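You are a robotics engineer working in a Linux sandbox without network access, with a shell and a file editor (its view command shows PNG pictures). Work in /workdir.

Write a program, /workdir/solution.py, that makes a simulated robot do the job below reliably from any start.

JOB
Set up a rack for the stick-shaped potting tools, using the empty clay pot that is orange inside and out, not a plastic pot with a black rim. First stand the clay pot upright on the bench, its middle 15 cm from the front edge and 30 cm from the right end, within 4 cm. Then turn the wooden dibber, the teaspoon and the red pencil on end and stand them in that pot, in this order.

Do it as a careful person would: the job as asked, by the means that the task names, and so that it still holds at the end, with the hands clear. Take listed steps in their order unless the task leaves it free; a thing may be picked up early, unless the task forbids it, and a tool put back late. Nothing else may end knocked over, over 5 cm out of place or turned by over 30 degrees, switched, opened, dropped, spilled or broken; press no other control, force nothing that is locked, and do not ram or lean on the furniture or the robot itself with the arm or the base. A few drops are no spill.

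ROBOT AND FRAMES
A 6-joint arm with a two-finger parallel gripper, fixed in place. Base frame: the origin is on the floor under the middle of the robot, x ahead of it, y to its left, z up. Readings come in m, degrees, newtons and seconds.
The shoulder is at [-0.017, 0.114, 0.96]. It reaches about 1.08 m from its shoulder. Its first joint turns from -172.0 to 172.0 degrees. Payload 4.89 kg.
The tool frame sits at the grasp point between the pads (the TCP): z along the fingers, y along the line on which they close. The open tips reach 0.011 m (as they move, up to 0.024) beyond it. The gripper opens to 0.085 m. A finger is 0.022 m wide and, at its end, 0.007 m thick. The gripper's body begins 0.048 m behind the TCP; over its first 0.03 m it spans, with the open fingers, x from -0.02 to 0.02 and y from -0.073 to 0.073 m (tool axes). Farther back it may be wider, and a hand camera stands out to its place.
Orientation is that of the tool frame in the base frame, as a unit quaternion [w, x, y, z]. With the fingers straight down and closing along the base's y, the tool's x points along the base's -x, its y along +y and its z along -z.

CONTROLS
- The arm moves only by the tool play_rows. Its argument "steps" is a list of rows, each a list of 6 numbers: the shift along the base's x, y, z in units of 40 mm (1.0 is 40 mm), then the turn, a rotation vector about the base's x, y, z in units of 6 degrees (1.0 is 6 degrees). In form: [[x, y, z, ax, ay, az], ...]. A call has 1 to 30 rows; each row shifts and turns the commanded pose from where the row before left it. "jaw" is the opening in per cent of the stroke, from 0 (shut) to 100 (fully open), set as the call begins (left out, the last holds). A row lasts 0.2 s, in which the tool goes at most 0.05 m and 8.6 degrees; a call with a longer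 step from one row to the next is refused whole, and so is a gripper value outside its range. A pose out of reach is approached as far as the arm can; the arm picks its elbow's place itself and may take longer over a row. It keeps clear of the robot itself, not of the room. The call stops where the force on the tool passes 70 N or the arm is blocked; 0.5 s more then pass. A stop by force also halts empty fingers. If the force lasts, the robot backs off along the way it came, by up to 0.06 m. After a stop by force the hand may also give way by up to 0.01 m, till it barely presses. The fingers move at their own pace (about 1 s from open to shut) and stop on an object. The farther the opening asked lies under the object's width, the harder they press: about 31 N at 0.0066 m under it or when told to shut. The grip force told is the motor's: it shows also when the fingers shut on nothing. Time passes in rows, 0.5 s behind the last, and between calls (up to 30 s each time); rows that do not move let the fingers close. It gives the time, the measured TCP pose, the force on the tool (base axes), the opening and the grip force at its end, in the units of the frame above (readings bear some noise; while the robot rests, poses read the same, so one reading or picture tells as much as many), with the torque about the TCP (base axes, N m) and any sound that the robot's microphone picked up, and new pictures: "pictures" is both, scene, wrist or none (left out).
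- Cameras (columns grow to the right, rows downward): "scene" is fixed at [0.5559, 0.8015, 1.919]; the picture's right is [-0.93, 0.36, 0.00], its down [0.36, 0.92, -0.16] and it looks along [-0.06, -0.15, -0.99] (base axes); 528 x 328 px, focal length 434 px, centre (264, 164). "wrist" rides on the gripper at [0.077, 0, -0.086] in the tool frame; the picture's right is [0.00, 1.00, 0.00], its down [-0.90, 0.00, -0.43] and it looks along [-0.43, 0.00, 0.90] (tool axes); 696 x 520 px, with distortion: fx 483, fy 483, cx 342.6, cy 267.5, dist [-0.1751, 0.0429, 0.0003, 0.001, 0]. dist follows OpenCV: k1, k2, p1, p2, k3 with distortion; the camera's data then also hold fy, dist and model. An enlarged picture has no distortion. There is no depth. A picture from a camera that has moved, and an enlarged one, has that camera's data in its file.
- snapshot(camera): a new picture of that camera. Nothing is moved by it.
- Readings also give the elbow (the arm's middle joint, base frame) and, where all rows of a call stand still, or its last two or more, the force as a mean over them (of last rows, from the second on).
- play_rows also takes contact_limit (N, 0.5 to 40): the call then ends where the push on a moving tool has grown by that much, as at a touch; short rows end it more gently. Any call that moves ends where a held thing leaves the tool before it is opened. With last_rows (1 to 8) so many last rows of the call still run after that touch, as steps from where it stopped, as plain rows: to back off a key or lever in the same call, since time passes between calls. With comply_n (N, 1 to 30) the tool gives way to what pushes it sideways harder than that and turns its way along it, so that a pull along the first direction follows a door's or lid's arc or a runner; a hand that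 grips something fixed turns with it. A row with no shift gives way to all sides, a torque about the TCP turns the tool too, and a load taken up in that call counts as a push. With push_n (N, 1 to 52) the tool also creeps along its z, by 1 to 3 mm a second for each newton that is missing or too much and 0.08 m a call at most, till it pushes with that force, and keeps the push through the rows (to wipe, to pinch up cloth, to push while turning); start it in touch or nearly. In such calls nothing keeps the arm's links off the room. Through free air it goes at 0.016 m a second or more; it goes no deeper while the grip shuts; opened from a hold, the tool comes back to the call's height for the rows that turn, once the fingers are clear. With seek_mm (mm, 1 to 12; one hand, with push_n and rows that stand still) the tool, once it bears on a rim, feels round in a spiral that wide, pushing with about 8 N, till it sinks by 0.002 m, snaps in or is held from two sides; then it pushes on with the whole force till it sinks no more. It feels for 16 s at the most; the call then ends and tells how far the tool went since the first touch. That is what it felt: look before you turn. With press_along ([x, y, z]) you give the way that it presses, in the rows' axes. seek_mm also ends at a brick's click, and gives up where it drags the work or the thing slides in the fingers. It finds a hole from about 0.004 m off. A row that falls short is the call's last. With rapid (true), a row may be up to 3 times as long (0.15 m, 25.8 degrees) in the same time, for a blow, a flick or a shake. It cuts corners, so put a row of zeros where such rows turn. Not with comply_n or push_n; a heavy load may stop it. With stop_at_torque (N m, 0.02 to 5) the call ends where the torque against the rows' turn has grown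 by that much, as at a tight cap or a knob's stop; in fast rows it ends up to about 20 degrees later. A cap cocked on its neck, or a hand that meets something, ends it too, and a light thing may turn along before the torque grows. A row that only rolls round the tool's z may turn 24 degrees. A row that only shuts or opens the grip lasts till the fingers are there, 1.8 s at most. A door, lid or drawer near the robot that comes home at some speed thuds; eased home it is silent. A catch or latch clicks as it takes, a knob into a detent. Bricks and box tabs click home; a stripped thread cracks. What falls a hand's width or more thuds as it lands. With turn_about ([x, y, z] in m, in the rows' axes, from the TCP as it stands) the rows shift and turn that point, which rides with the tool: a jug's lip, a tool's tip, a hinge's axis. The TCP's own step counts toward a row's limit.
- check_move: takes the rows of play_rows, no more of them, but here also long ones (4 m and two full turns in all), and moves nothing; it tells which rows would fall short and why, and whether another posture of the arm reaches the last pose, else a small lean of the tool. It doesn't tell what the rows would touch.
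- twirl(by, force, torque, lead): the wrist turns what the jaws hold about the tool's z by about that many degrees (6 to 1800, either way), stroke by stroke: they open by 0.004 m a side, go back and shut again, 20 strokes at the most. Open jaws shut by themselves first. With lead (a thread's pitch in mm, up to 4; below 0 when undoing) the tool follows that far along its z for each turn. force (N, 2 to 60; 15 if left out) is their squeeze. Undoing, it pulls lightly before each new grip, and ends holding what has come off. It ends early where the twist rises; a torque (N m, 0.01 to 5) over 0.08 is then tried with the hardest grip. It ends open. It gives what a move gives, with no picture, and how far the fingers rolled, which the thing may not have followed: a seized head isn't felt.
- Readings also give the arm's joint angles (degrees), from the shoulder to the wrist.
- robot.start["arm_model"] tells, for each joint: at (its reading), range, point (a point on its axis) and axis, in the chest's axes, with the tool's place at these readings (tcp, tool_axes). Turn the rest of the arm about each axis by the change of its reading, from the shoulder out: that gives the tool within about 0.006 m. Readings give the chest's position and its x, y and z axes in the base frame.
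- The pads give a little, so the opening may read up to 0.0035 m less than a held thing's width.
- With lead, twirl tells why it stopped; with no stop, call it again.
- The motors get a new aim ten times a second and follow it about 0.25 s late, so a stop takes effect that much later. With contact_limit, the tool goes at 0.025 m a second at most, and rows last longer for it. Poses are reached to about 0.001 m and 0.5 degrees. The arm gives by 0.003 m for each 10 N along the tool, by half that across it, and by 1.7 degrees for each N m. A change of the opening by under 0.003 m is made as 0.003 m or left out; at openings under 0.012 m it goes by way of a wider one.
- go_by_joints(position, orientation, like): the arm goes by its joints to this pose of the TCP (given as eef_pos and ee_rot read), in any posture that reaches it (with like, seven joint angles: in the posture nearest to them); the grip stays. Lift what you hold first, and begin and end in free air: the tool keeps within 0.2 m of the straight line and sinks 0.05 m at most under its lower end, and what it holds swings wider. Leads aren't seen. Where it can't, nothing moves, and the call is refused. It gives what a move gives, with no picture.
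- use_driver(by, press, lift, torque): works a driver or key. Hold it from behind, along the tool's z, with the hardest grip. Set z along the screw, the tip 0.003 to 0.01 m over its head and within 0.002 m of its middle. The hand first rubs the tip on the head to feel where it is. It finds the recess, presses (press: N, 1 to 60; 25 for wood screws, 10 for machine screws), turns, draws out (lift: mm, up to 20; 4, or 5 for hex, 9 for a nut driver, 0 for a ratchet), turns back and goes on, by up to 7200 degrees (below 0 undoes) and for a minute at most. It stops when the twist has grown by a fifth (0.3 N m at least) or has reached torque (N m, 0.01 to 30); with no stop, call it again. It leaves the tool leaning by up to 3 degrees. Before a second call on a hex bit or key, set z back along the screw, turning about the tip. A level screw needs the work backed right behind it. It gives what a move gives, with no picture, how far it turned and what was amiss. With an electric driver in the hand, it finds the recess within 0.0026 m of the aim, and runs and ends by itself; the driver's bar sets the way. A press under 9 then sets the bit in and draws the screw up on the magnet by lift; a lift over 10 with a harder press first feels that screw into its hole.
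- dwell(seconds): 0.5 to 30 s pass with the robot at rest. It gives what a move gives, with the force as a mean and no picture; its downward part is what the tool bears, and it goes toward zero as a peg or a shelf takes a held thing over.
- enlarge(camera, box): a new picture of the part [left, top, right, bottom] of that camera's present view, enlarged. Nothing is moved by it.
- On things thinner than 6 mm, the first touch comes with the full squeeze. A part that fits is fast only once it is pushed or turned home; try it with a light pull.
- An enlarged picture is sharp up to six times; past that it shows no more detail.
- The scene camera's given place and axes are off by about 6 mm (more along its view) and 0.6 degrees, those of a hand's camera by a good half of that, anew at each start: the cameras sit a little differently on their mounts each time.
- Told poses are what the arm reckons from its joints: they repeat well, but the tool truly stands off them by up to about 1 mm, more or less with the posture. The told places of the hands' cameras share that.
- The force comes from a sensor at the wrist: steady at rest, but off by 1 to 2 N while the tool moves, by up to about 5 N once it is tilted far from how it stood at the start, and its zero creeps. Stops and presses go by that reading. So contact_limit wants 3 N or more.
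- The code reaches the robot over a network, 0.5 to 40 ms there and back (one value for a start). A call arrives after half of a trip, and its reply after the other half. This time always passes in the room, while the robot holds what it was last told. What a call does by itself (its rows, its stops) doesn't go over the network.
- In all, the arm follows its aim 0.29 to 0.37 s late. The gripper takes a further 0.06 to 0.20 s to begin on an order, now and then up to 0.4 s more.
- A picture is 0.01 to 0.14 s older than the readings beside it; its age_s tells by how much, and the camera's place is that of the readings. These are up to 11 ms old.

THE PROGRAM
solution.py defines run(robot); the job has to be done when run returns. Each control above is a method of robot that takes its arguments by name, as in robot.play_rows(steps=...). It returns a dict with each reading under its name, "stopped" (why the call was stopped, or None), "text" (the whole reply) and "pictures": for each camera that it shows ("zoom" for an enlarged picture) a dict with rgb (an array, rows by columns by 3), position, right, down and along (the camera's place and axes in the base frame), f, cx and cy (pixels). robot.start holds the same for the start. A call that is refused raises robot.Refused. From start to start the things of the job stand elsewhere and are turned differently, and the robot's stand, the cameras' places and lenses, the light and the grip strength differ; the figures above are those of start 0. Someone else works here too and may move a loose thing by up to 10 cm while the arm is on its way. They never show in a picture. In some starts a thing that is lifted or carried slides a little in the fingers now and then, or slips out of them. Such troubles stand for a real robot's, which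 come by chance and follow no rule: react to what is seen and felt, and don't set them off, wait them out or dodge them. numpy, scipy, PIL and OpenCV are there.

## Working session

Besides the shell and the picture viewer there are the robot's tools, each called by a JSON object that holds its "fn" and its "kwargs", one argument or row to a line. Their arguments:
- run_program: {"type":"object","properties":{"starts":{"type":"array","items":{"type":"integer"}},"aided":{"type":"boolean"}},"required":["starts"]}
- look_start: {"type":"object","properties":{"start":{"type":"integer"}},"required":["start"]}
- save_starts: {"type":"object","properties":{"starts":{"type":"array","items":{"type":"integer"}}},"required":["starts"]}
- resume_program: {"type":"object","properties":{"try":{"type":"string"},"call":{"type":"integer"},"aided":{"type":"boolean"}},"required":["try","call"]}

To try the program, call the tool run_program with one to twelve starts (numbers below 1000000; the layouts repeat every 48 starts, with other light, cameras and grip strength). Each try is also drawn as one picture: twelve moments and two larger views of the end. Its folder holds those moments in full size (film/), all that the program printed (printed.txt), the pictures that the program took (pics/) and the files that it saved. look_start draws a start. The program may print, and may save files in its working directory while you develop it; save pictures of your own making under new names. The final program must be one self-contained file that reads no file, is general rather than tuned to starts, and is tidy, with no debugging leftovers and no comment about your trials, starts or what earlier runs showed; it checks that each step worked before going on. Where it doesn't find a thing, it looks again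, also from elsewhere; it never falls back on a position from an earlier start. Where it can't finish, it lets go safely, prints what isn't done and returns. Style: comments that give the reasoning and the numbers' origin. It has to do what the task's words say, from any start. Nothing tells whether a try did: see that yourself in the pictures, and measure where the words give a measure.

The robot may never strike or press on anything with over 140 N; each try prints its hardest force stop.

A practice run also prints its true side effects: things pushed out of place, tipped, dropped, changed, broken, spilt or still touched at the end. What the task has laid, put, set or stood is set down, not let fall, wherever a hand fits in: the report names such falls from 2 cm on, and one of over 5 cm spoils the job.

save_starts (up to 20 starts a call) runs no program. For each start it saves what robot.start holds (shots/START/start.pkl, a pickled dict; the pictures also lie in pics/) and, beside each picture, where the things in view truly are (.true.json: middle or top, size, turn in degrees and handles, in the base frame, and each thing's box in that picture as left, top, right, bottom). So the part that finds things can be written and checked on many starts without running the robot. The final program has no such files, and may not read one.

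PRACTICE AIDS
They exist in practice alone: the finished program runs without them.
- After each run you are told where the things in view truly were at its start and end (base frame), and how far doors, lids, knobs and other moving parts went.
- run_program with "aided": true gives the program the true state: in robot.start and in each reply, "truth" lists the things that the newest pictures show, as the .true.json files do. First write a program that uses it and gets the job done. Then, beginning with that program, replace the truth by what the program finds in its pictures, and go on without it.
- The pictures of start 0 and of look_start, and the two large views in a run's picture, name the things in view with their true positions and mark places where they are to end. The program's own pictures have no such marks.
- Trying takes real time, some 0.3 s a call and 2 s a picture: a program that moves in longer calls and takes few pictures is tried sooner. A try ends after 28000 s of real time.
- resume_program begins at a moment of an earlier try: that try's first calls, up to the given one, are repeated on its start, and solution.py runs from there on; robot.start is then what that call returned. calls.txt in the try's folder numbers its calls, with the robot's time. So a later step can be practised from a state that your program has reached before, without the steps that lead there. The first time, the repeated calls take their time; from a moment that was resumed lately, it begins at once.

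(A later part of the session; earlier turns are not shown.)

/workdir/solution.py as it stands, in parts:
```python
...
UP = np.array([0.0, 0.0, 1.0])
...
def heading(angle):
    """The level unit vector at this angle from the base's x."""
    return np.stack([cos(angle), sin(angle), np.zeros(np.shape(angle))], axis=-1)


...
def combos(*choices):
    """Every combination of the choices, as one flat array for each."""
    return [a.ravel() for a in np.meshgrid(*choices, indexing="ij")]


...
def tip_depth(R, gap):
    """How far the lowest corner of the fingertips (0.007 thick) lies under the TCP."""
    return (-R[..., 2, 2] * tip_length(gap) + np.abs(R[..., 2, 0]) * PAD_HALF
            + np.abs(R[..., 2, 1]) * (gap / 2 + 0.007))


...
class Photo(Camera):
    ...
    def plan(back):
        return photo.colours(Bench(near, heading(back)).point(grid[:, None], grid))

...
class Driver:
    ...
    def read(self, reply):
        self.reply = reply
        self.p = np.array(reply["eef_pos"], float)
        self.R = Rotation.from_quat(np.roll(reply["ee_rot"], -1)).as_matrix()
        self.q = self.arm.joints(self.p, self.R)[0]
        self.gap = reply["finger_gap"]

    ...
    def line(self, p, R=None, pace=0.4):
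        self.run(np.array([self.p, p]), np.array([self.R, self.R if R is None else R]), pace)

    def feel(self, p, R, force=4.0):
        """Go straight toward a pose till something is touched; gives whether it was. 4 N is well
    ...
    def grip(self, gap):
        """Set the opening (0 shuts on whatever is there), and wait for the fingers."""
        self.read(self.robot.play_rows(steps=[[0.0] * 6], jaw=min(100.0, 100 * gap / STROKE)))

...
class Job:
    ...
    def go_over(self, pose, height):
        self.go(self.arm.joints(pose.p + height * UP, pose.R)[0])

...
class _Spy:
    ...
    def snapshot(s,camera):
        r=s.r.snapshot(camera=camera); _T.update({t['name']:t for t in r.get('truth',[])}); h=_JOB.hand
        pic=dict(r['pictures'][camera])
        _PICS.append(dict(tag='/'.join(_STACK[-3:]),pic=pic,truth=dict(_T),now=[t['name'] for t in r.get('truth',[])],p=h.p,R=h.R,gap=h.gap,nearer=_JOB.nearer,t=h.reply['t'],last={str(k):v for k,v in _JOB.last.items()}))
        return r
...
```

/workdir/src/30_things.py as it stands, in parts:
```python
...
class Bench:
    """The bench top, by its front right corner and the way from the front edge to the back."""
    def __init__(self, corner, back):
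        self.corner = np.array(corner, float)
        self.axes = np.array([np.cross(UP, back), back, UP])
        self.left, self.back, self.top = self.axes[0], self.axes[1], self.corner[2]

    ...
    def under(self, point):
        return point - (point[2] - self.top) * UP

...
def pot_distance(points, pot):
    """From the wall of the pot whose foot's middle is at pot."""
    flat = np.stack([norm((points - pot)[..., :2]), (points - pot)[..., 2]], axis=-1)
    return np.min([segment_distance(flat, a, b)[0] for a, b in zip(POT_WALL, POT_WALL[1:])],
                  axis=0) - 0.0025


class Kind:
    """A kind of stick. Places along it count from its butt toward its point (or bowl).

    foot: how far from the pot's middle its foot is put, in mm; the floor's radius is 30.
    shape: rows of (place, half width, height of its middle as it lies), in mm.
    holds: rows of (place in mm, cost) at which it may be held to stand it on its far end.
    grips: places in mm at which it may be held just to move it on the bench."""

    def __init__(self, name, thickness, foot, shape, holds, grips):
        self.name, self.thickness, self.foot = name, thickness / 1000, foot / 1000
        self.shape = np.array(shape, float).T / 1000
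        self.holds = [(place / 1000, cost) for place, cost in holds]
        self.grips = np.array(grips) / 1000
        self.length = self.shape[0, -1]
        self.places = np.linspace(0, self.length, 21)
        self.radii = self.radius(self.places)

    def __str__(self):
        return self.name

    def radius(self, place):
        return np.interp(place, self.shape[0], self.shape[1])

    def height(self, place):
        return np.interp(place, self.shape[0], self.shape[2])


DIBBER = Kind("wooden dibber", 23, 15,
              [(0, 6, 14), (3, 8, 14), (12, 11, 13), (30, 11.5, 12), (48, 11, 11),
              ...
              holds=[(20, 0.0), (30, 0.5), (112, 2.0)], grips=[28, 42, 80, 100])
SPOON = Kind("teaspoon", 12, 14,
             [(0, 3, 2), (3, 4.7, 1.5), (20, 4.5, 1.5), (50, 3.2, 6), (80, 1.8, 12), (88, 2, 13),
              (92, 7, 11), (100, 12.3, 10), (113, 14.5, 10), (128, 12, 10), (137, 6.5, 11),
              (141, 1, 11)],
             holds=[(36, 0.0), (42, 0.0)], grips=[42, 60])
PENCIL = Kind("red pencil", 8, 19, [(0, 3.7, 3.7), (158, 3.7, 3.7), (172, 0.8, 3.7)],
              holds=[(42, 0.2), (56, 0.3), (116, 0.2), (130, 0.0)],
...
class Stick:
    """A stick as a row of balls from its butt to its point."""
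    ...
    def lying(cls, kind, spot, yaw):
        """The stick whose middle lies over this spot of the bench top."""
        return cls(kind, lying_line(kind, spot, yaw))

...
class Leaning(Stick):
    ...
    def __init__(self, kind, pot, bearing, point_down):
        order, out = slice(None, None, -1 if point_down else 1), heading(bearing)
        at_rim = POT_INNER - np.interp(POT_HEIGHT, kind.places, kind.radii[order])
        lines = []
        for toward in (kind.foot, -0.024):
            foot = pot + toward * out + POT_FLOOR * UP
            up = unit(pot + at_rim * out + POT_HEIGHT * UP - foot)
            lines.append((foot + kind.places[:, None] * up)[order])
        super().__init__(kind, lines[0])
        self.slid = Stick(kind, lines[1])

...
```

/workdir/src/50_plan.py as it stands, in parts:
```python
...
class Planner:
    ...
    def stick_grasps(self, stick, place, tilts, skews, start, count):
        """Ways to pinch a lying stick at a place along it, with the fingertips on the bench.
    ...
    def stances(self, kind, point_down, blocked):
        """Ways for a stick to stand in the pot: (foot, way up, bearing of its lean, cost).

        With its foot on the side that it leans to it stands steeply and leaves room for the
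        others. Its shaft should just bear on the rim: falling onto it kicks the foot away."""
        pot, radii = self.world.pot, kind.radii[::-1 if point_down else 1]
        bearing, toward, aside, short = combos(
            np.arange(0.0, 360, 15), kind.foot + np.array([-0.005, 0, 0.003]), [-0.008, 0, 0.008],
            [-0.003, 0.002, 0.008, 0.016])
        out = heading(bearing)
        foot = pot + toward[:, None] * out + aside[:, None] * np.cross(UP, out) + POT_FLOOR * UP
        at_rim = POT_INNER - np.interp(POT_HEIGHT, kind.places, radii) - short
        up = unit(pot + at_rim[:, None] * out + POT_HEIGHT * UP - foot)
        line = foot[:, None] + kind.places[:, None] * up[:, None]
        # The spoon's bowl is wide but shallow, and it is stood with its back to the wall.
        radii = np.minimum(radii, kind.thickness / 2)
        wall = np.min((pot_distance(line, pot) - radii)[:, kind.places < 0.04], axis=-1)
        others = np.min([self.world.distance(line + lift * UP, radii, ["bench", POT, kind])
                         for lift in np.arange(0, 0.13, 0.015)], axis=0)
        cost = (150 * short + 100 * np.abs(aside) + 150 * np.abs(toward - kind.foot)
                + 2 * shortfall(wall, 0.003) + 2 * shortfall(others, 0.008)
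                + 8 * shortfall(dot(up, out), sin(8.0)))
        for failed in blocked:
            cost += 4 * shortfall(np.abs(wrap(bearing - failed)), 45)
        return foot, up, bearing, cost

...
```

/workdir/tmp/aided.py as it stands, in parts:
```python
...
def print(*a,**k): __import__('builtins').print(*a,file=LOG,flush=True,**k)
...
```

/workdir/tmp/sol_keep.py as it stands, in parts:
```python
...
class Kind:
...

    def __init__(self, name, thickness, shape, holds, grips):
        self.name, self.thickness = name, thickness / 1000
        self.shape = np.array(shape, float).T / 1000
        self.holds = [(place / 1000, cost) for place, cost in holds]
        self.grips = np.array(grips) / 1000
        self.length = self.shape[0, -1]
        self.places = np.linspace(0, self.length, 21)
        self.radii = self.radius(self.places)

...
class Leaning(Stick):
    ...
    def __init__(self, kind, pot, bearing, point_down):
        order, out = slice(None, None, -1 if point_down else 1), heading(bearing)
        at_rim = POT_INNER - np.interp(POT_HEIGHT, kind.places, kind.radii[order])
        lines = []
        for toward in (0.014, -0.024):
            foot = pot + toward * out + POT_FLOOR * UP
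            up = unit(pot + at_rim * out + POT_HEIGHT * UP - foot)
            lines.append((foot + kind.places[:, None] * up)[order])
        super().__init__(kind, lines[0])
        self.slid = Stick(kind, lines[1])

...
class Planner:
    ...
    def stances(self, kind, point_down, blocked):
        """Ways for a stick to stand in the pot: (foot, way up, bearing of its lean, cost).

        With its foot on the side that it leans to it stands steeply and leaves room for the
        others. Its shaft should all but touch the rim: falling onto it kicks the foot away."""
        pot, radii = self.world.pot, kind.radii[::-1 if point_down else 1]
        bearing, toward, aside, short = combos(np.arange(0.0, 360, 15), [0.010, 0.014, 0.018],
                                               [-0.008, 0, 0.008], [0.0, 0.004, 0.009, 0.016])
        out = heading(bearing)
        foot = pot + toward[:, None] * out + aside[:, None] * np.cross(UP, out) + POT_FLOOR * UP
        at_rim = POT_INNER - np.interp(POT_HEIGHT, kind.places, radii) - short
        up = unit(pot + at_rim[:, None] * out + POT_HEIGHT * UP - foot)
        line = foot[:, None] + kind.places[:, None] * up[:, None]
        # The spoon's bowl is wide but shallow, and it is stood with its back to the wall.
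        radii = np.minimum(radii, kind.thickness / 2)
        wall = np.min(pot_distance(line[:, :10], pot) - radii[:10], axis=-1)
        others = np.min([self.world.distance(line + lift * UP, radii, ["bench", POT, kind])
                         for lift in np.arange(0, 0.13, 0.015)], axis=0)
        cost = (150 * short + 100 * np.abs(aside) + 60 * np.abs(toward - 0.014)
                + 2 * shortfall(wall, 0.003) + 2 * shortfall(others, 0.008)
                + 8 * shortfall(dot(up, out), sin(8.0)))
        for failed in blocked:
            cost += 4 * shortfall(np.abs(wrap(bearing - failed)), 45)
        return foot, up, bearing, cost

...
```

```bash
cd /workdir && python3 - <<'E'
s=open('src/30_things.py').read()
s=s.replace('''    foot: how far from the pot's middle its foot is put, in mm; the floor's radius is 30.
''','')
s=s.replace('''    def __init__(self, name, thickness, foot, shape, holds, grips):
        self.name, self.thickness, self.foot = name, thickness / 1000, foot / 1000''','''    def __init__(self, name, thickness, shape, holds, grips):
        self.name, self.thickness = name, thickness / 1000''')
s=s.replace('Kind("wooden dibber", 23, 15,','Kind("wooden dibber", 23,').replace('Kind("teaspoon", 12, 14,','Kind("teaspoon", 12,').replace('Kind("red pencil", 8, 19, ','Kind("red pencil", 8, ')
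s=s.replace('for toward in (kind.foot, -0.024):','for toward in (0.014, -0.024):')
open('src/30_things.py','w').write(s)
s=open('src/50_plan.py').read()
s=s.replace('''        bearing, toward, aside, short = combos(
            np.arange(0.0, 360, 15), kind.foot + np.array([-0.005, 0, 0.003]), [-0.008, 0, 0.008],
            [-0.003, 0.002, 0.008, 0.016])''','''        bearing, toward, aside, short = combos(np.arange(0.0, 360, 15), [0.010, 0.014, 0.018],
                                               [-0.008, 0, 0.008], [0.0, 0.004, 0.009, 0.016])''')
s=s.replace('150 * np.abs(toward - kind.foot)','60 * np.abs(toward - 0.014)')
s=s.replace('''        wall = np.min((pot_distance(line, pot) - radii)[:, kind.places < 0.04], axis=-1)''','''        wall = np.min(pot_distance(line[:, :10], pot) - radii[:10], axis=-1)''')
s=s.replace("Its shaft should just bear on the rim: falling onto it kicks the foot away.","Its shaft should all but touch the rim: falling onto it kicks the foot away.")
open('src/50_plan.py','w').write(s)
E
cat src/*.py > solution.py; cat >> solution.py <<'E'

def run(robot):
    job=Job(robot); hand=job.hand; T={t['name']:t for t in robot.start['truth']}; back=heading(45.)
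    b=job.world.bench=Bench(np.array(T['potting bench']['top'])+0.9*heading(-45.)-0.13*back,back)
    job.world.pot=b.under(np.array(T['clay pot']['centre'])); t=T['teaspoon']; rng=np.random.default_rng(1); res={}
    for i in range(48):
        place,tilt,dz=[(p,ti,d) for p in(.036,.042) for ti in (10,20) for d in (.0003,-.001)][i%8]
        st=Stick.lying(SPOON,b.under(np.array(t['centre'])+rng.uniform(-.004,.004,3)),t['yaw']+rng.uniform(-2,2)); job.world.sticks[SPOON]=st
        g=job.plan.stick_grasps(st,place,[tilt],[0],hand.q,1)
        if not g: print('none',i); break
        g=g[0]; hand.grip(g.gap); job.go_over(g,0.02); hand.feel(g.p-.008*UP,g.R); w=2*SPOON.radius(place)
        hand.line(hand.p+(tip_depth(g.R,w)-tip_depth(g.R,g.gap)+dz)*UP,g.R); hand.grip(0.); 
        res.setdefault((place,tilt,dz),[]).append(f"{1000*hand.gap:.1f}(r{t['tilt']} F{hand.reply['force'][2]:.0f})")
        hand.grip(g.gap); hand.line(hand.p+.03*UP)
        t={t['name']:t for t in robot.snapshot(camera='wrist')['truth']}['teaspoon']
    for k,v in res.items(): print(k,*v)
E
```

```text
(no output)
```

{"fn": "run_program", "kwargs": {
  "starts": [7,19],
  "aided": true
}}

```text
start 7: the program ran to its end; ended at 495 s after 384 calls; force stops 1, the hardest at 70 N; side effects: none; picture: runs/019_start7/film.png
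truly, at the start (base frame, m): clay pot middle [0.556, 0.678, 0.85], turned -83.0 degrees; potting bench top [0.29, 0.856, 0.8], turned -45.0 degrees; wooden dibber middle [0.299, 0.909, 0.81], turned -50.0 degrees; teaspoon middle [0.776, 0.269, 0.807], turned 8.0 degrees; pencil middle [0.437, 0.725, 0.804], turned 41.0 degrees
truly, at the end (base frame, m): clay pot middle [0.556, 0.678, 0.85], turned -83.0 degrees; potting bench top [0.29, 0.856, 0.8], turned -45.0 degrees; wooden dibber middle [0.299, 0.909, 0.81], turned -50.0 degrees; teaspoon middle [0.865, 0.254, 0.807], turned -1.0 degrees; pencil middle [0.437, 0.725, 0.804], turned 41.0 degrees; heated propagator plug middle [1.039, 0.41, 0.848], turned -45.0 degrees; pot saucer middle [0.909, 0.541, 0.812], turned -45.0 degrees; heated propagator cord middle [1.047, 0.475, 0.812]; cloth drawer middle [0.708, 0.524, 0.689], slid to 0.0 (shut 0.0, open 0.3)
truly, parts that move: cloth drawer slides from 0 (shut) to 300 (open) mm: 0 at the start, 0 to 0 on the way, 0 at the end
(0.036, 10, 0.0003) 0.0(r0 F1) 2.7(r13 F2) 8.6(r5 F0) 0.0(r0 F2) 0.0(r5 F4) 2.7(r13 F3)
(0.036, 10, -0.001) 9.0(r0 F5) 0.0(r18 F6) 8.6(r5 F4) 9.0(r5 F3) 8.6(r5 F3) 8.6(r18 F2)
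(0.036, 20, 0.0003) 8.6(r0 F0) 8.6(r5 F-0) 8.2(r13 F0) 8.2(r5 F0) 8.6(r5 F-0) 2.3(r18 F1)
(0.036, 20, -0.001) 8.6(r5 F3) 8.2(r0 F3) 8.6(r13 F3) 8.2(r5 F3) 8.6(r0 F3) 8.2(r18 F3)
(0.042, 10, 0.0003) 8.6(r0 F1) 8.6(r5 F1) 8.2(r13 F1) 8.6(r5 F0) 8.6(r0 F1) 8.6(r18 F-0)
(0.042, 10, -0.001) 8.6(r13 F4) 8.6(r0 F3) 8.2(r13 F3) 8.6(r5 F4) 8.6(r13 F5) 8.2(r18 F3)
(0.042, 20, 0.0003) 7.4(r13 F0) 8.2(r13 F-1) 8.2(r13 F1) 8.2(r0 F-1) 8.2(r13 F1) 8.6(r18 F-0)
(0.042, 20, -0.001) 8.2(r13 F4) 8.2(r13 F3) 8.2(r13 F4) 8.2(r5 F3) 8.2(r13 F3) 8.2(r18 F2)

start 19: the program ran to its end; ended at 470 s after 384 calls; force stops 0; side effects: none; picture: runs/019_start19/film.png
truly, at the start (base frame, m): clay pot middle [0.568, 0.78, 0.85], turned -13.0 degrees; potting bench top [0.29, 0.997, 0.8], turned -45.0 degrees; wooden dibber middle [0.268, 0.929, 0.81], turned -173.0 degrees; teaspoon middle [0.793, 0.385, 0.807], turned 33.0 degrees; pencil middle [0.417, 0.908, 0.804], turned 30.0 degrees
truly, at the end (base frame, m): clay pot middle [0.568, 0.78, 0.85], turned -13.0 degrees; potting bench top [0.29, 0.997, 0.8], turned -45.0 degrees; wooden dibber middle [0.268, 0.929, 0.81], turned -173.0 degrees; teaspoon middle [0.801, 0.399, 0.807], turned -18.0 degrees; pencil middle [0.417, 0.908, 0.804], turned 30.0 degrees; heated propagator plug middle [1.039, 0.552, 0.848], turned -45.0 degrees; pot saucer middle [0.909, 0.682, 0.812], turned -45.0 degrees; cloth drawer middle [0.708, 0.665, 0.689], slid to 0.0 (shut 0.0, open 0.3); heated propagator cord middle [1.047, 0.616, 0.812]; thermostat dial middle [1.066, 0.734, 0.842], turned to -90.0 degrees (shut -90.0, open 90.0); plant mister middle [0.833, 0.847, 0.868], turned -45.0 degrees
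truly, parts that move: cloth drawer slides from 0 (shut) to 300 (open) mm: 0 at the start, 0 to 0 on the way, 0 at the end; thermostat dial turns from -90 (shut) to 90 (open) degrees: -90 at the start, -90 to -90 on the way, -90 at the end
(0.036, 10, 0.0003) 8.4(r0 F-0) 2.7(r13 F2) 8.4(r13 F-1) 0.0(r5 F4) 0.0(r0 F1) 0.0(r0 F4)
(0.036, 10, -0.001) 2.7(r13 F6) 2.7(r13 F6) 8.4(r13 F4) 8.4(r5 F2) 8.4(r0 F2) 8.7(r5 F3)
(0.036, 20, 0.0003) 2.7(r18 F3) 8.1(r13 F-1) 8.1(r13 F-1) 8.1(r5 F-1) 8.4(r0 F-0) 8.4(r5 F-0)
(0.036, 20, -0.001) 8.4(r18 F3) 8.1(r13 F4) 8.1(r13 F2) 8.1(r5 F3) 8.4(r0 F2) 8.4(r5 F4)
(0.042, 10, 0.0003) 2.7(r18 F2) 8.4(r13 F-0) 8.1(r13 F-1) 8.4(r5 F-0) 8.4(r0 F-1) 8.4(r5 F0)
(0.042, 10, -0.001) 8.4(r18 F2) 8.4(r13 F3) 8.1(r13 F2) 8.4(r5 F2) 8.1(r13 F5) 8.1(r5 F3)
(0.042, 20, 0.0003) 7.5(r18 F-0) 7.5(r13 F-0) 8.1(r5 F-0) 8.1(r0 F-0) 8.4(r0 F-0) 8.4(r0 F-0)
(0.042, 20, -0.001) 8.1(r18 F3) 8.4(r13 F4) 8.1(r5 F2) 8.1(r0 F2) 8.1(r0 F2) 8.1(r0 F3)
```

```bash
cd /workdir && grep -v "play_rows$\|snapshot$" runs/019_start7/calls.txt | head; ls runs/019_start7; head -c 600 runs/019_start7/printed.txt; awk 'NR>1{d=$2-p; if ($4=="play_rows" && (NR-1)%8==4) printf "%s:%.1f ", $1, d} {p=$2}' runs/019_start7/calls.txt; echo; grep -n "def pick" -A16 src/70_job.py; grep -n "def direct_grasp" -A14 src/50_plan.py
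```

```text
calls.txt
film
film.png
pics
printed.txt
solution.py
(0.036, 10, 0.0003) 0.0(r0 F1) 2.7(r13 F2) 8.6(r5 F0) 0.0(r0 F2) 0.0(r5 F4) 2.7(r13 F3)
(0.036, 10, -0.001) 9.0(r0 F5) 0.0(r18 F6) 8.6(r5 F4) 9.0(r5 F3) 8.6(r5 F3) 8.6(r18 F2)
(0.036, 20, 0.0003) 8.6(r0 F0) 8.6(r5 F-0) 8.2(r13 F0) 8.2(r5 F0) 8.6(r5 F-0) 2.3(r18 F1)
(0.036, 20, -0.001) 8.6(r5 F3) 8.2(r0 F3) 8.6(r13 F3) 8.2(r5 F3) 8.6(r0 F3) 8.2(r18 F3)
(0.042, 10, 0.0003) 8.6(r0 F1) 8.6(r5 F1) 8.2(r13 F1) 8.6(r5 F0) 8.6(r0 F1) 8.6(r18 F-0)
(0.042, 10, -0.001) 8.6(r13 F4) 8.6(r0 F3) 8.2(r13 F3) 8.6(r5 F4) 8.6(r13 F5) 8.2(r18 F3)
(0.042, 20, 0.0003) 7.4(r13 F0) 8.2(r13 F-1) 8.2(r13 F1) 8.2(r0 F-15:1.5 13:1.5 21:1.5 29:1.5 37:1.7 45:1.5 53:1.5 61:1.5 69:1.5 77:1.7 85:1.4 93:1.5 101:1.5 109:1.5 117:1.5 125:1.5 133:1.5 141:1.5 149:1.5 157:1.5 165:1.5 173:1.7 181:1.5 189:1.5 197:1.4 205:1.5 213:1.5 221:1.5 229:1.5 237:1.4 245:1.5 253:1.5 261:1.4 269:1.5 277:1.5 285:1.5 293:1.5 301:1.5 309:1.5 317:1.5 325:1.7 333:1.5 341:1.5 349:1.5 357:1.5 365:1.5 373:1.5 381:1.5 
204:    def pick(self, kind, grasp):
205-        hand, width = self.hand, 2 * kind.radius(grasp.place)
206-        hand.grip(grasp.gap)
207-        self.go_over(grasp, HOVER)
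208-        self.expect(kind)
209-        hand.feel(grasp.p - 0.008 * UP, grasp.R)
210-        if hand.p[2] > grasp.p[2] + 0.005:   # more than the 0.003 m of the mat
211-            raise Trouble(f"the fingers came down on something beside the {kind}")
212-        # The fingers grow longer as they shut: rise by that much, and they end just clear.
213-        hand.line(hand.p + (tip_depth(grasp.R, width) - tip_depth(grasp.R, grasp.gap) + 0.0003) * UP,
214-                  grasp.R)
215-        self.shut_on(kind, grasp, width)
216-        hand.line(grasp.p + HOVER * UP, grasp.R, 0.3)
217-        self.check_hold()
218-
219-    def lay(self):
220-        """Lay the stick in the hand on a free part of the bench."""
223:    def direct_grasp(self, stick, start):
224-        """The best grasp from which the stick can be stood in the pot at once, or None."""
225-        kind, grasps = stick.kind, []
226-        for place, cost in kind.holds:
227-            # Fingers that lean toward the future foot need not come down level at the pot.
228-            toward = 1 if place < kind.length / 2 else -1
229-            for grasp in self.stick_grasps(stick, place, toward * np.arange(-10, 41, 10),
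230-                                           [-10, 0, 10], start, 6):
231-                grasp.cost += cost - toward * grasp.tilt / 40
232-                grasps.append(grasp)
233-        best = None
234-        for grasp in sorted(grasps, key=lambda g: g.cost)[:10]:
235-            if best is not None and grasp.cost + 1.0 > best.cost:
236-                break
237-            stand = self.stand(kind, grasp, grasp.q)
```

```bash
cd /workdir; ls; ls src tmp runs; cat tmp/build.sh; wc -l src/*
```

```text
pics
runs
shots
solution.py
src
start0
tmp
runs:
002_start1
004_start0
005_start0
006_start4
007_start21
007_start23
007_start28
008_start1
008_start13
008_start2
008_start28
008_start3
008_start5
008_start7
008_start9
009_start0
009_start6
010_start1
010_start13
010_start2
010_start6
010_start7
010_start9
011_start7
012_start14
012_start15
012_start17
012_start20
012_start21
012_start25
012_start28
012_start3
012_start4
012_start5
012_start7
012_start8
013_start25
014_start10
014_start11
014_start12
014_start14
014_start16
014_start18
014_start19
014_start20
015_start11
016_start22
016_start23
016_start24
016_start26
016_start27
016_start29
016_start30
016_start31
017_start29
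018_start48
018_start49
018_start50
018_start51
018_start52
018_start53
019_start19
019_start7

src:
10_geometry.py
20_arm.py
30_things.py
40_sight.py
50_plan.py
60_move.py
70_job.py

tmp:
a.png
aided.py
b.png
bench.py
build.sh
c.png
dev.py
lib.py
list.txt
mont.py
sc0.png
sc12.png
sc24.png
sheet.py
sol_keep.py
summ.py
t1.py
t10.py
t11.py
t12.py
t13.py
t13b.py
t14.py
t15.py
t16.py
t17.pkl
t17.py
t18.py
t2.py
t3.py
t4.py
t5.py
t6.py
t7.py
t8.py
t9.py
util.py
wr0.png
wr12.png
wr24.png
cd /workdir; cat src/*.py > solution.py; [ "$1" = dev ] && cat tmp/dev.py >> solution.py; python3 -c "import ast;ast.parse(open('solution.py').read())"; wc solution.py
   73 src/10_geometry.py
  114 src/20_arm.py
  163 src/30_things.py
  253 src/40_sight.py
  273 src/50_plan.py
   82 src/60_move.py
  401 src/70_job.py
 1359 total
```

```bash
cd /workdir; cat src/10_* src/20_* src/30_*
```

```text
import itertools

import cv2
import numpy as np
from scipy import ndimage, optimize
from scipy.spatial.transform import Rotation, Slerp

UP = np.array([0.0, 0.0, 1.0])


# ---------------------------------------------------------------------------------------------
# Small geometry helpers. Lengths are in metres, angles in degrees; all take stacked arguments.
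# ---------------------------------------------------------------------------------------------

def dot(a, b):
    return np.sum(a * b, axis=-1)


def norm(a):
    return np.linalg.norm(a, axis=-1)


def unit(a):
    return a / np.maximum(norm(a), 1e-9)[..., None]


def sin(angle):
    return np.sin(np.radians(angle))


def cos(angle):
    return np.cos(np.radians(angle))


def atan2(y, x):
    return np.degrees(np.arctan2(y, x))


def wrap(angle):
    return (angle + 180.0) % 360.0 - 180.0


def heading(angle):
    """The level unit vector at this angle from the base's x."""
    return np.stack([cos(angle), sin(angle), np.zeros(np.shape(angle))], axis=-1)


def mix(a, b, angle):
    """The unit vector a, turned by this angle toward the unit vector b square to it."""
    return a * cos(angle)[..., None] + b * sin(angle)[..., None]


def frame(y, z):
    """The rotation matrix with these y and z axes."""
    y, z = np.broadcast_arrays(y, z)
    return np.stack([np.cross(y, z), y, z], axis=-1)


def apply(R, v):
    return np.einsum("...ij,...j->...i", R, v)


def combos(*choices):
    """Every combination of the choices, as one flat array for each."""
    return [a.ravel() for a in np.meshgrid(*choices, indexing="ij")]


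def segment_distance(points, a, b):
    """Distance of points from the segment a-b, and the share of the way at which it is least."""
    share = np.clip(dot(points - a, b - a) / dot(b - a, b - a), 0.0, 1.0)
    return norm(points - a - share[..., None] * (b - a)), share


# ---------------------------------------------------------------------------------------------
# The arm and the hand
# ---------------------------------------------------------------------------------------------

STROKE = 0.085       # the gripper's full opening
PAD_HALF = 0.011     # half a finger's width


def tip_length(gap):
    """How far the fingertips reach beyond the TCP at an opening (felt against a flat top)."""
    return np.interp(gap, [0.017, 0.030, 0.047, 0.064, 0.085],
                     [0.0240, 0.0235, 0.0215, 0.0179, 0.0108])


def tip_depth(R, gap):
    """How far the lowest corner of the fingertips (0.007 thick) lies under the TCP."""
    return (-R[..., 2, 2] * tip_length(gap) + np.abs(R[..., 2, 0]) * PAD_HALF
            + np.abs(R[..., 2, 1]) * (gap / 2 + 0.007))


def hand_balls(gap):
    """The hand as rows of (x, y, z, radius) in the tool frame: (the fingers, all the rest).

    The outline is read from enlarged pictures of the hand."""
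    tip, half = tip_length(gap), gap / 2
    fingers, body = [], []
    for side in (-1, 1):
        for x in (-0.0075, 0.0, 0.0075):
            fingers.append((x, side * (half + 0.0035), tip - 0.0035, 0.0045))
        for x, back in itertools.product((-0.005, 0.005), (0.012, 0.022, 0.032)):
            fingers.append((x, side * (half + 0.0065), tip - back, 0.0075))
        body += [(0, side * (half + 0.010), tip - 0.044, 0.016),            # the linkage
                 (0, side * (half + 0.024), tip - 0.050, 0.015),
                 (0, side * (0.038 + 0.28 * gap), -0.045 - 0.15 * gap, 0.016),
                 (0, side * (0.052 + 0.16 * gap), -0.066 - 0.20 * gap, 0.016),
                 (0, side * (0.008 + 0.20 * gap), -0.045, 0.021),
                 (0, side * 0.018, -0.068, 0.024), (0, side * 0.022, -0.090, 0.024),  # the palm
                 (side * 0.020, 0, -0.113, 0.022), (0, side * 0.020, -0.113, 0.022)]
    body += [(0, 0, z, 0.043) for z in (-0.135, -0.17, -0.205)]             # the round neck
    body += [(-0.038, 0, -0.092, 0.024), (-0.038, 0, -0.110, 0.024),        # a box on its back
             (0.083, 0, -0.098, 0.023), (0.055, 0, -0.110, 0.012)]          # camera and bracket
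    return np.array(fingers), np.array(body)


class Arm:
    """Closed-form kinematics of the six joints, in the posture it starts in (elbow up)."""

    def __init__(self, start):
        model = start["arm_model"]
        point = np.array(model["point"]) + start["chest position"]
        tcp = np.array(model["tcp"]) + start["chest position"]
        left, along = np.array(model["axis"][1]), np.array(model["axis"][6])
        self.base = point[0]
        self.upper = norm(np.cross(point[3] - point[1], left))
        self.fore = norm(np.cross(point[4] - point[3], left))
        self.side = dot(point[5] - point[0], left)
        self.crank = norm(np.cross(point[6] - point[5], along))
        self.hand = dot(tcp - point[5], along)
        # Keep 3 degrees off the joints' ends, and away from a straight elbow and a straight
        # wrist, where small steps of the tool need large steps of the joints.
        ranges = np.delete(np.array(model["range"], float), 2, axis=0)
        self.low, self.high = ranges[:, 0] + 3, ranges[:, 1] - 3
        self.low[2], self.low[4], self.high[4] = 9.0, 25.0, 155.0

    def chain(self, q):
        """Elbow, the three wrist housings, and the TCP's place and turn, at joint angles q."""
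        q1, q2, q3, q4, q5, q6 = np.moveaxis(q, -1, 0)
        out, left = heading(q1), heading(q1 + 90)
        pitch = q4 - q2 - q3
        elbow = self.base + self.upper * mix(UP, out, q2)
        first = elbow + self.fore * mix(UP, out, q2 + q3)
        second = first + self.side * left
        crank = mix(out, UP, pitch)
        third = second + self.crank * crank
        z = mix(left, mix(-UP, out, pitch), q5)
        x = mix(-crank, np.cross(crank, z), q6)
        return elbow, first, second, third, third + self.hand * z, frame(np.cross(z, x), z)

    def pose(self, q):
        return self.chain(q)[4:]

    def joints(self, p, R):
        """The joint angles for a pose of the TCP, and whether the arm can take them."""
        z = R[..., 2]
        wrist = p - self.hand * z - self.base
        level = np.maximum(norm(wrist[..., :2]), self.side + 1e-6)
        q1 = atan2(wrist[..., 1], wrist[..., 0]) - np.degrees(np.arcsin(self.side / level))
        out, left = heading(q1), heading(q1 + 90)
        q5 = np.degrees(np.arccos(np.clip(dot(z, left), -1, 1)))
        pitch = atan2(dot(z, out), -z[..., 2])
        crank = mix(out, UP, pitch)
        q6 = atan2(dot(R[..., 0], np.cross(crank, z)), -dot(R[..., 0], crank))
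        ahead, high = dot(wrist - self.crank * crank, out), (wrist - self.crank * crank)[..., 2]
        bend = ((ahead ** 2 + high ** 2 - self.upper ** 2 - self.fore ** 2)
                / (2 * self.upper * self.fore))
        q3 = np.degrees(np.arccos(np.clip(bend, -1, 1)))
        q2 = atan2(ahead, high) - atan2(self.fore * sin(q3), self.upper + self.fore * cos(q3))
        q = np.stack([q1, q2, q3, pitch + q2 + q3, q5, q6], axis=-1)
        return q, np.all((q >= self.low) & (q <= self.high), axis=-1) & (np.abs(pitch) < 100)

    def balls(self, q, gap):
        """(centres, radii) of the balls that cover the fingers, and of those for the rest."""
        elbow, first, second, third, p, R = self.chain(q)
        fingers, body = hand_balls(gap)
        links = [third, third - 0.03 * R[..., 2], second, (first + second) / 2, first]
        links += [first + share * (elbow - first) for share in (0.15, 0.3, 0.45, 0.6, 0.8)]
        fingers_at, body_at = (p[..., None, :] + apply(R[..., None, :, :], part[:, :3])
                               for part in (fingers, body))
        # The wrist housings and the forearm are some 0.09 m thick and end in caps.
        return ((fingers_at, fingers[:, 3]),
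                (np.concatenate([body_at, np.stack(links, axis=-2)], axis=-2),
                 np.concatenate([body[:, 3], [0.055, 0.05, 0.065, 0.05, 0.065], [0.05] * 5])))


# ---------------------------------------------------------------------------------------------
# The bench and the things on it. Sizes are read from enlarged pictures of them.
# ---------------------------------------------------------------------------------------------

BENCH_HEIGHT = 0.80                    # the bench's make; every grasp and set-down feels for the top
GOAL_LEFT, GOAL_BACK = 0.30, 0.15      # the pot's place, from the right end and the front edge

POT = "clay pot"
POT_HEIGHT, POT_FLOOR = 0.100, 0.006
POT_OUTER, POT_INNER = 0.0555, 0.051   # radii of the rim
POT_LEAN = 4.0                         # of the collar, outward
# The middle of the pot's 0.005 m wall as (radius, height): the taper, the ledge, the collar.
POT_WALL = np.array([[0.0325, 0.004], [0.0455, 0.073], [0.0515, 0.076], [0.0528, 0.0975]])


class Bench:
    """The bench top, by its front right corner and the way from the front edge to the back."""

    def __init__(self, corner, back):
        self.corner = np.array(corner, float)
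        self.axes = np.array([np.cross(UP, back), back, UP])
        self.left, self.back, self.top = self.axes[0], self.axes[1], self.corner[2]

    def point(self, left, back, up=0.0):
        return self.corner + np.stack(np.broadcast_arrays(left, back, up), axis=-1) @ self.axes

    def local(self, points):
        """(left of the right end, back from the front edge, above the top) of the points."""
        return np.moveaxis((points - self.corner) @ self.axes.T, -1, 0)

    def under(self, point):
        return point - (point[2] - self.top) * UP

    def distance(self, points):
        """From the bench, taken to run on to the right and to carry handles 0.04 m in front."""
        _, back, up = self.local(points)
        return block_distance(-0.04 - back, up)

    def clutter_distance(self, points):
        """From the crowded back of the bench: tall things (a mister, plant pots) stand from
        0.36 m back, low ones (a saucer, a socket) from 0.29 m back near the right end."""
        left, back, up = self.local(points)
        return np.minimum(block_distance(0.36 - back, up - 0.20),
                          block_distance(0.29 - back, up - 0.07, left - 0.33))


def block_distance(*beyond):
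    """Signed distance from a block, given how far a point lies beyond each of its faces."""
    beyond = np.stack(beyond, axis=-1)
    return norm(np.maximum(beyond, 0)) + np.minimum(beyond.max(axis=-1), 0)


def pot_distance(points, pot):
    """From the wall of the pot whose foot's middle is at pot."""
    flat = np.stack([norm((points - pot)[..., :2]), (points - pot)[..., 2]], axis=-1)
    return np.min([segment_distance(flat, a, b)[0] for a, b in zip(POT_WALL, POT_WALL[1:])],
                  axis=0) - 0.0025


class Kind:
    """A kind of stick. Places along it count from its butt toward its point (or bowl).

    shape: rows of (place, half width, height of its middle as it lies), in mm.
    holds: rows of (place in mm, cost) at which it may be held to stand it on its far end.
    grips: places in mm at which it may be held just to move it on the bench."""

    def __init__(self, name, thickness, shape, holds, grips):
        self.name, self.thickness = name, thickness / 1000
        self.shape = np.array(shape, float).T / 1000
        self.holds = [(place / 1000, cost) for place, cost in holds]
        self.grips = np.array(grips) / 1000
        self.length = self.shape[0, -1]
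        self.places = np.linspace(0, self.length, 21)
        self.radii = self.radius(self.places)

    def __str__(self):
        return self.name

    def radius(self, place):
        return np.interp(place, self.shape[0], self.shape[1])

    def height(self, place):
        return np.interp(place, self.shape[0], self.shape[2])


DIBBER = Kind("wooden dibber", 23,
              [(0, 6, 14), (3, 8, 14), (12, 11, 13), (30, 11.5, 12), (48, 11, 11),
               (56, 9, 10.5), (62, 8, 10), (70, 9, 10), (95, 8.3, 8.5), (111, 7.2, 7.2),
               (120, 6, 6.5), (130, 4, 6), (140, 2, 5)],
              holds=[(20, 0.0), (30, 0.5), (112, 2.0)], grips=[28, 42, 80, 100])
SPOON = Kind("teaspoon", 12,
             [(0, 3, 2), (3, 4.7, 1.5), (20, 4.5, 1.5), (50, 3.2, 6), (80, 1.8, 12), (88, 2, 13),
              (92, 7, 11), (100, 12.3, 10), (113, 14.5, 10), (128, 12, 10), (137, 6.5, 11),
              (141, 1, 11)],
             holds=[(36, 0.0), (42, 0.0)], grips=[42, 60])
PENCIL = Kind("red pencil", 8, [(0, 3.7, 3.7), (158, 3.7, 3.7), (172, 0.8, 3.7)],
              holds=[(42, 0.2), (56, 0.3), (116, 0.2), (130, 0.0)],
              grips=[20, 50, 86, 120, 145])


class Stick:
    """A stick as a row of balls from its butt to its point."""

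    def __init__(self, kind, line):
        self.kind, self.line = kind, line
        self.middle = line[len(line) // 2]
        self.yaw = atan2(*(line[-1] - line[0])[1::-1])

    @classmethod
    def lying(cls, kind, spot, yaw):
        """The stick whose middle lies over this spot of the bench top."""
        return cls(kind, lying_line(kind, spot, yaw))

    def distance(self, points):
        gap, share = segment_distance(points, self.line[0], self.line[-1])
        return gap - self.kind.radius(share * self.kind.length)


class Leaning(Stick):
    """A stick that leans on the pot's rim at a bearing. Its foot is not seen: it is where it was
    put, a little to that side, or it has slid across the floor. Both are kept clear of."""

    def __init__(self, kind, pot, bearing, point_down):
        order, out = slice(None, None, -1 if point_down else 1), heading(bearing)
        at_rim = POT_INNER - np.interp(POT_HEIGHT, kind.places, kind.radii[order])
        lines = []
        for toward in (0.014, -0.024):
            foot = pot + toward * out + POT_FLOOR * UP
            up = unit(pot + at_rim * out + POT_HEIGHT * UP - foot)
            lines.append((foot + kind.places[:, None] * up)[order])
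        super().__init__(kind, lines[0])
        self.slid = Stick(kind, lines[1])

    def distance(self, points):
        return np.minimum(super().distance(points), self.slid.distance(points))


def lying_line(kind, spot, yaw):
    along = (kind.places - kind.length / 2)[:, None] * heading(yaw)[..., None, :]
    return spot[..., None, :] + along + kind.height(kind.places)[:, None] * UP


class World:
    """What is known of the bench: where the pot stands and where each stick lies or stands."""

    def __init__(self, bench):
        self.bench = bench
        self.pot = None
        self.sticks = {}

    def distance(self, points, radii, skip=()):
        """The least room between balls and the things; skip holds kinds, POT, "bench" or
        "clutter" to leave out."""
        gaps = [stick.distance(points) for kind, stick in self.sticks.items() if kind not in skip]
        if "bench" not in skip:
            gaps.append(self.bench.distance(points))
        if "clutter" not in skip:
            gaps.append(self.bench.clutter_distance(points))
        if self.pot is not None and POT not in skip:
            gaps.append(pot_distance(points, self.pot))
        return np.min(np.min(gaps + [np.ones(points.shape[:-1])], axis=0) - radii, axis=-1)
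```

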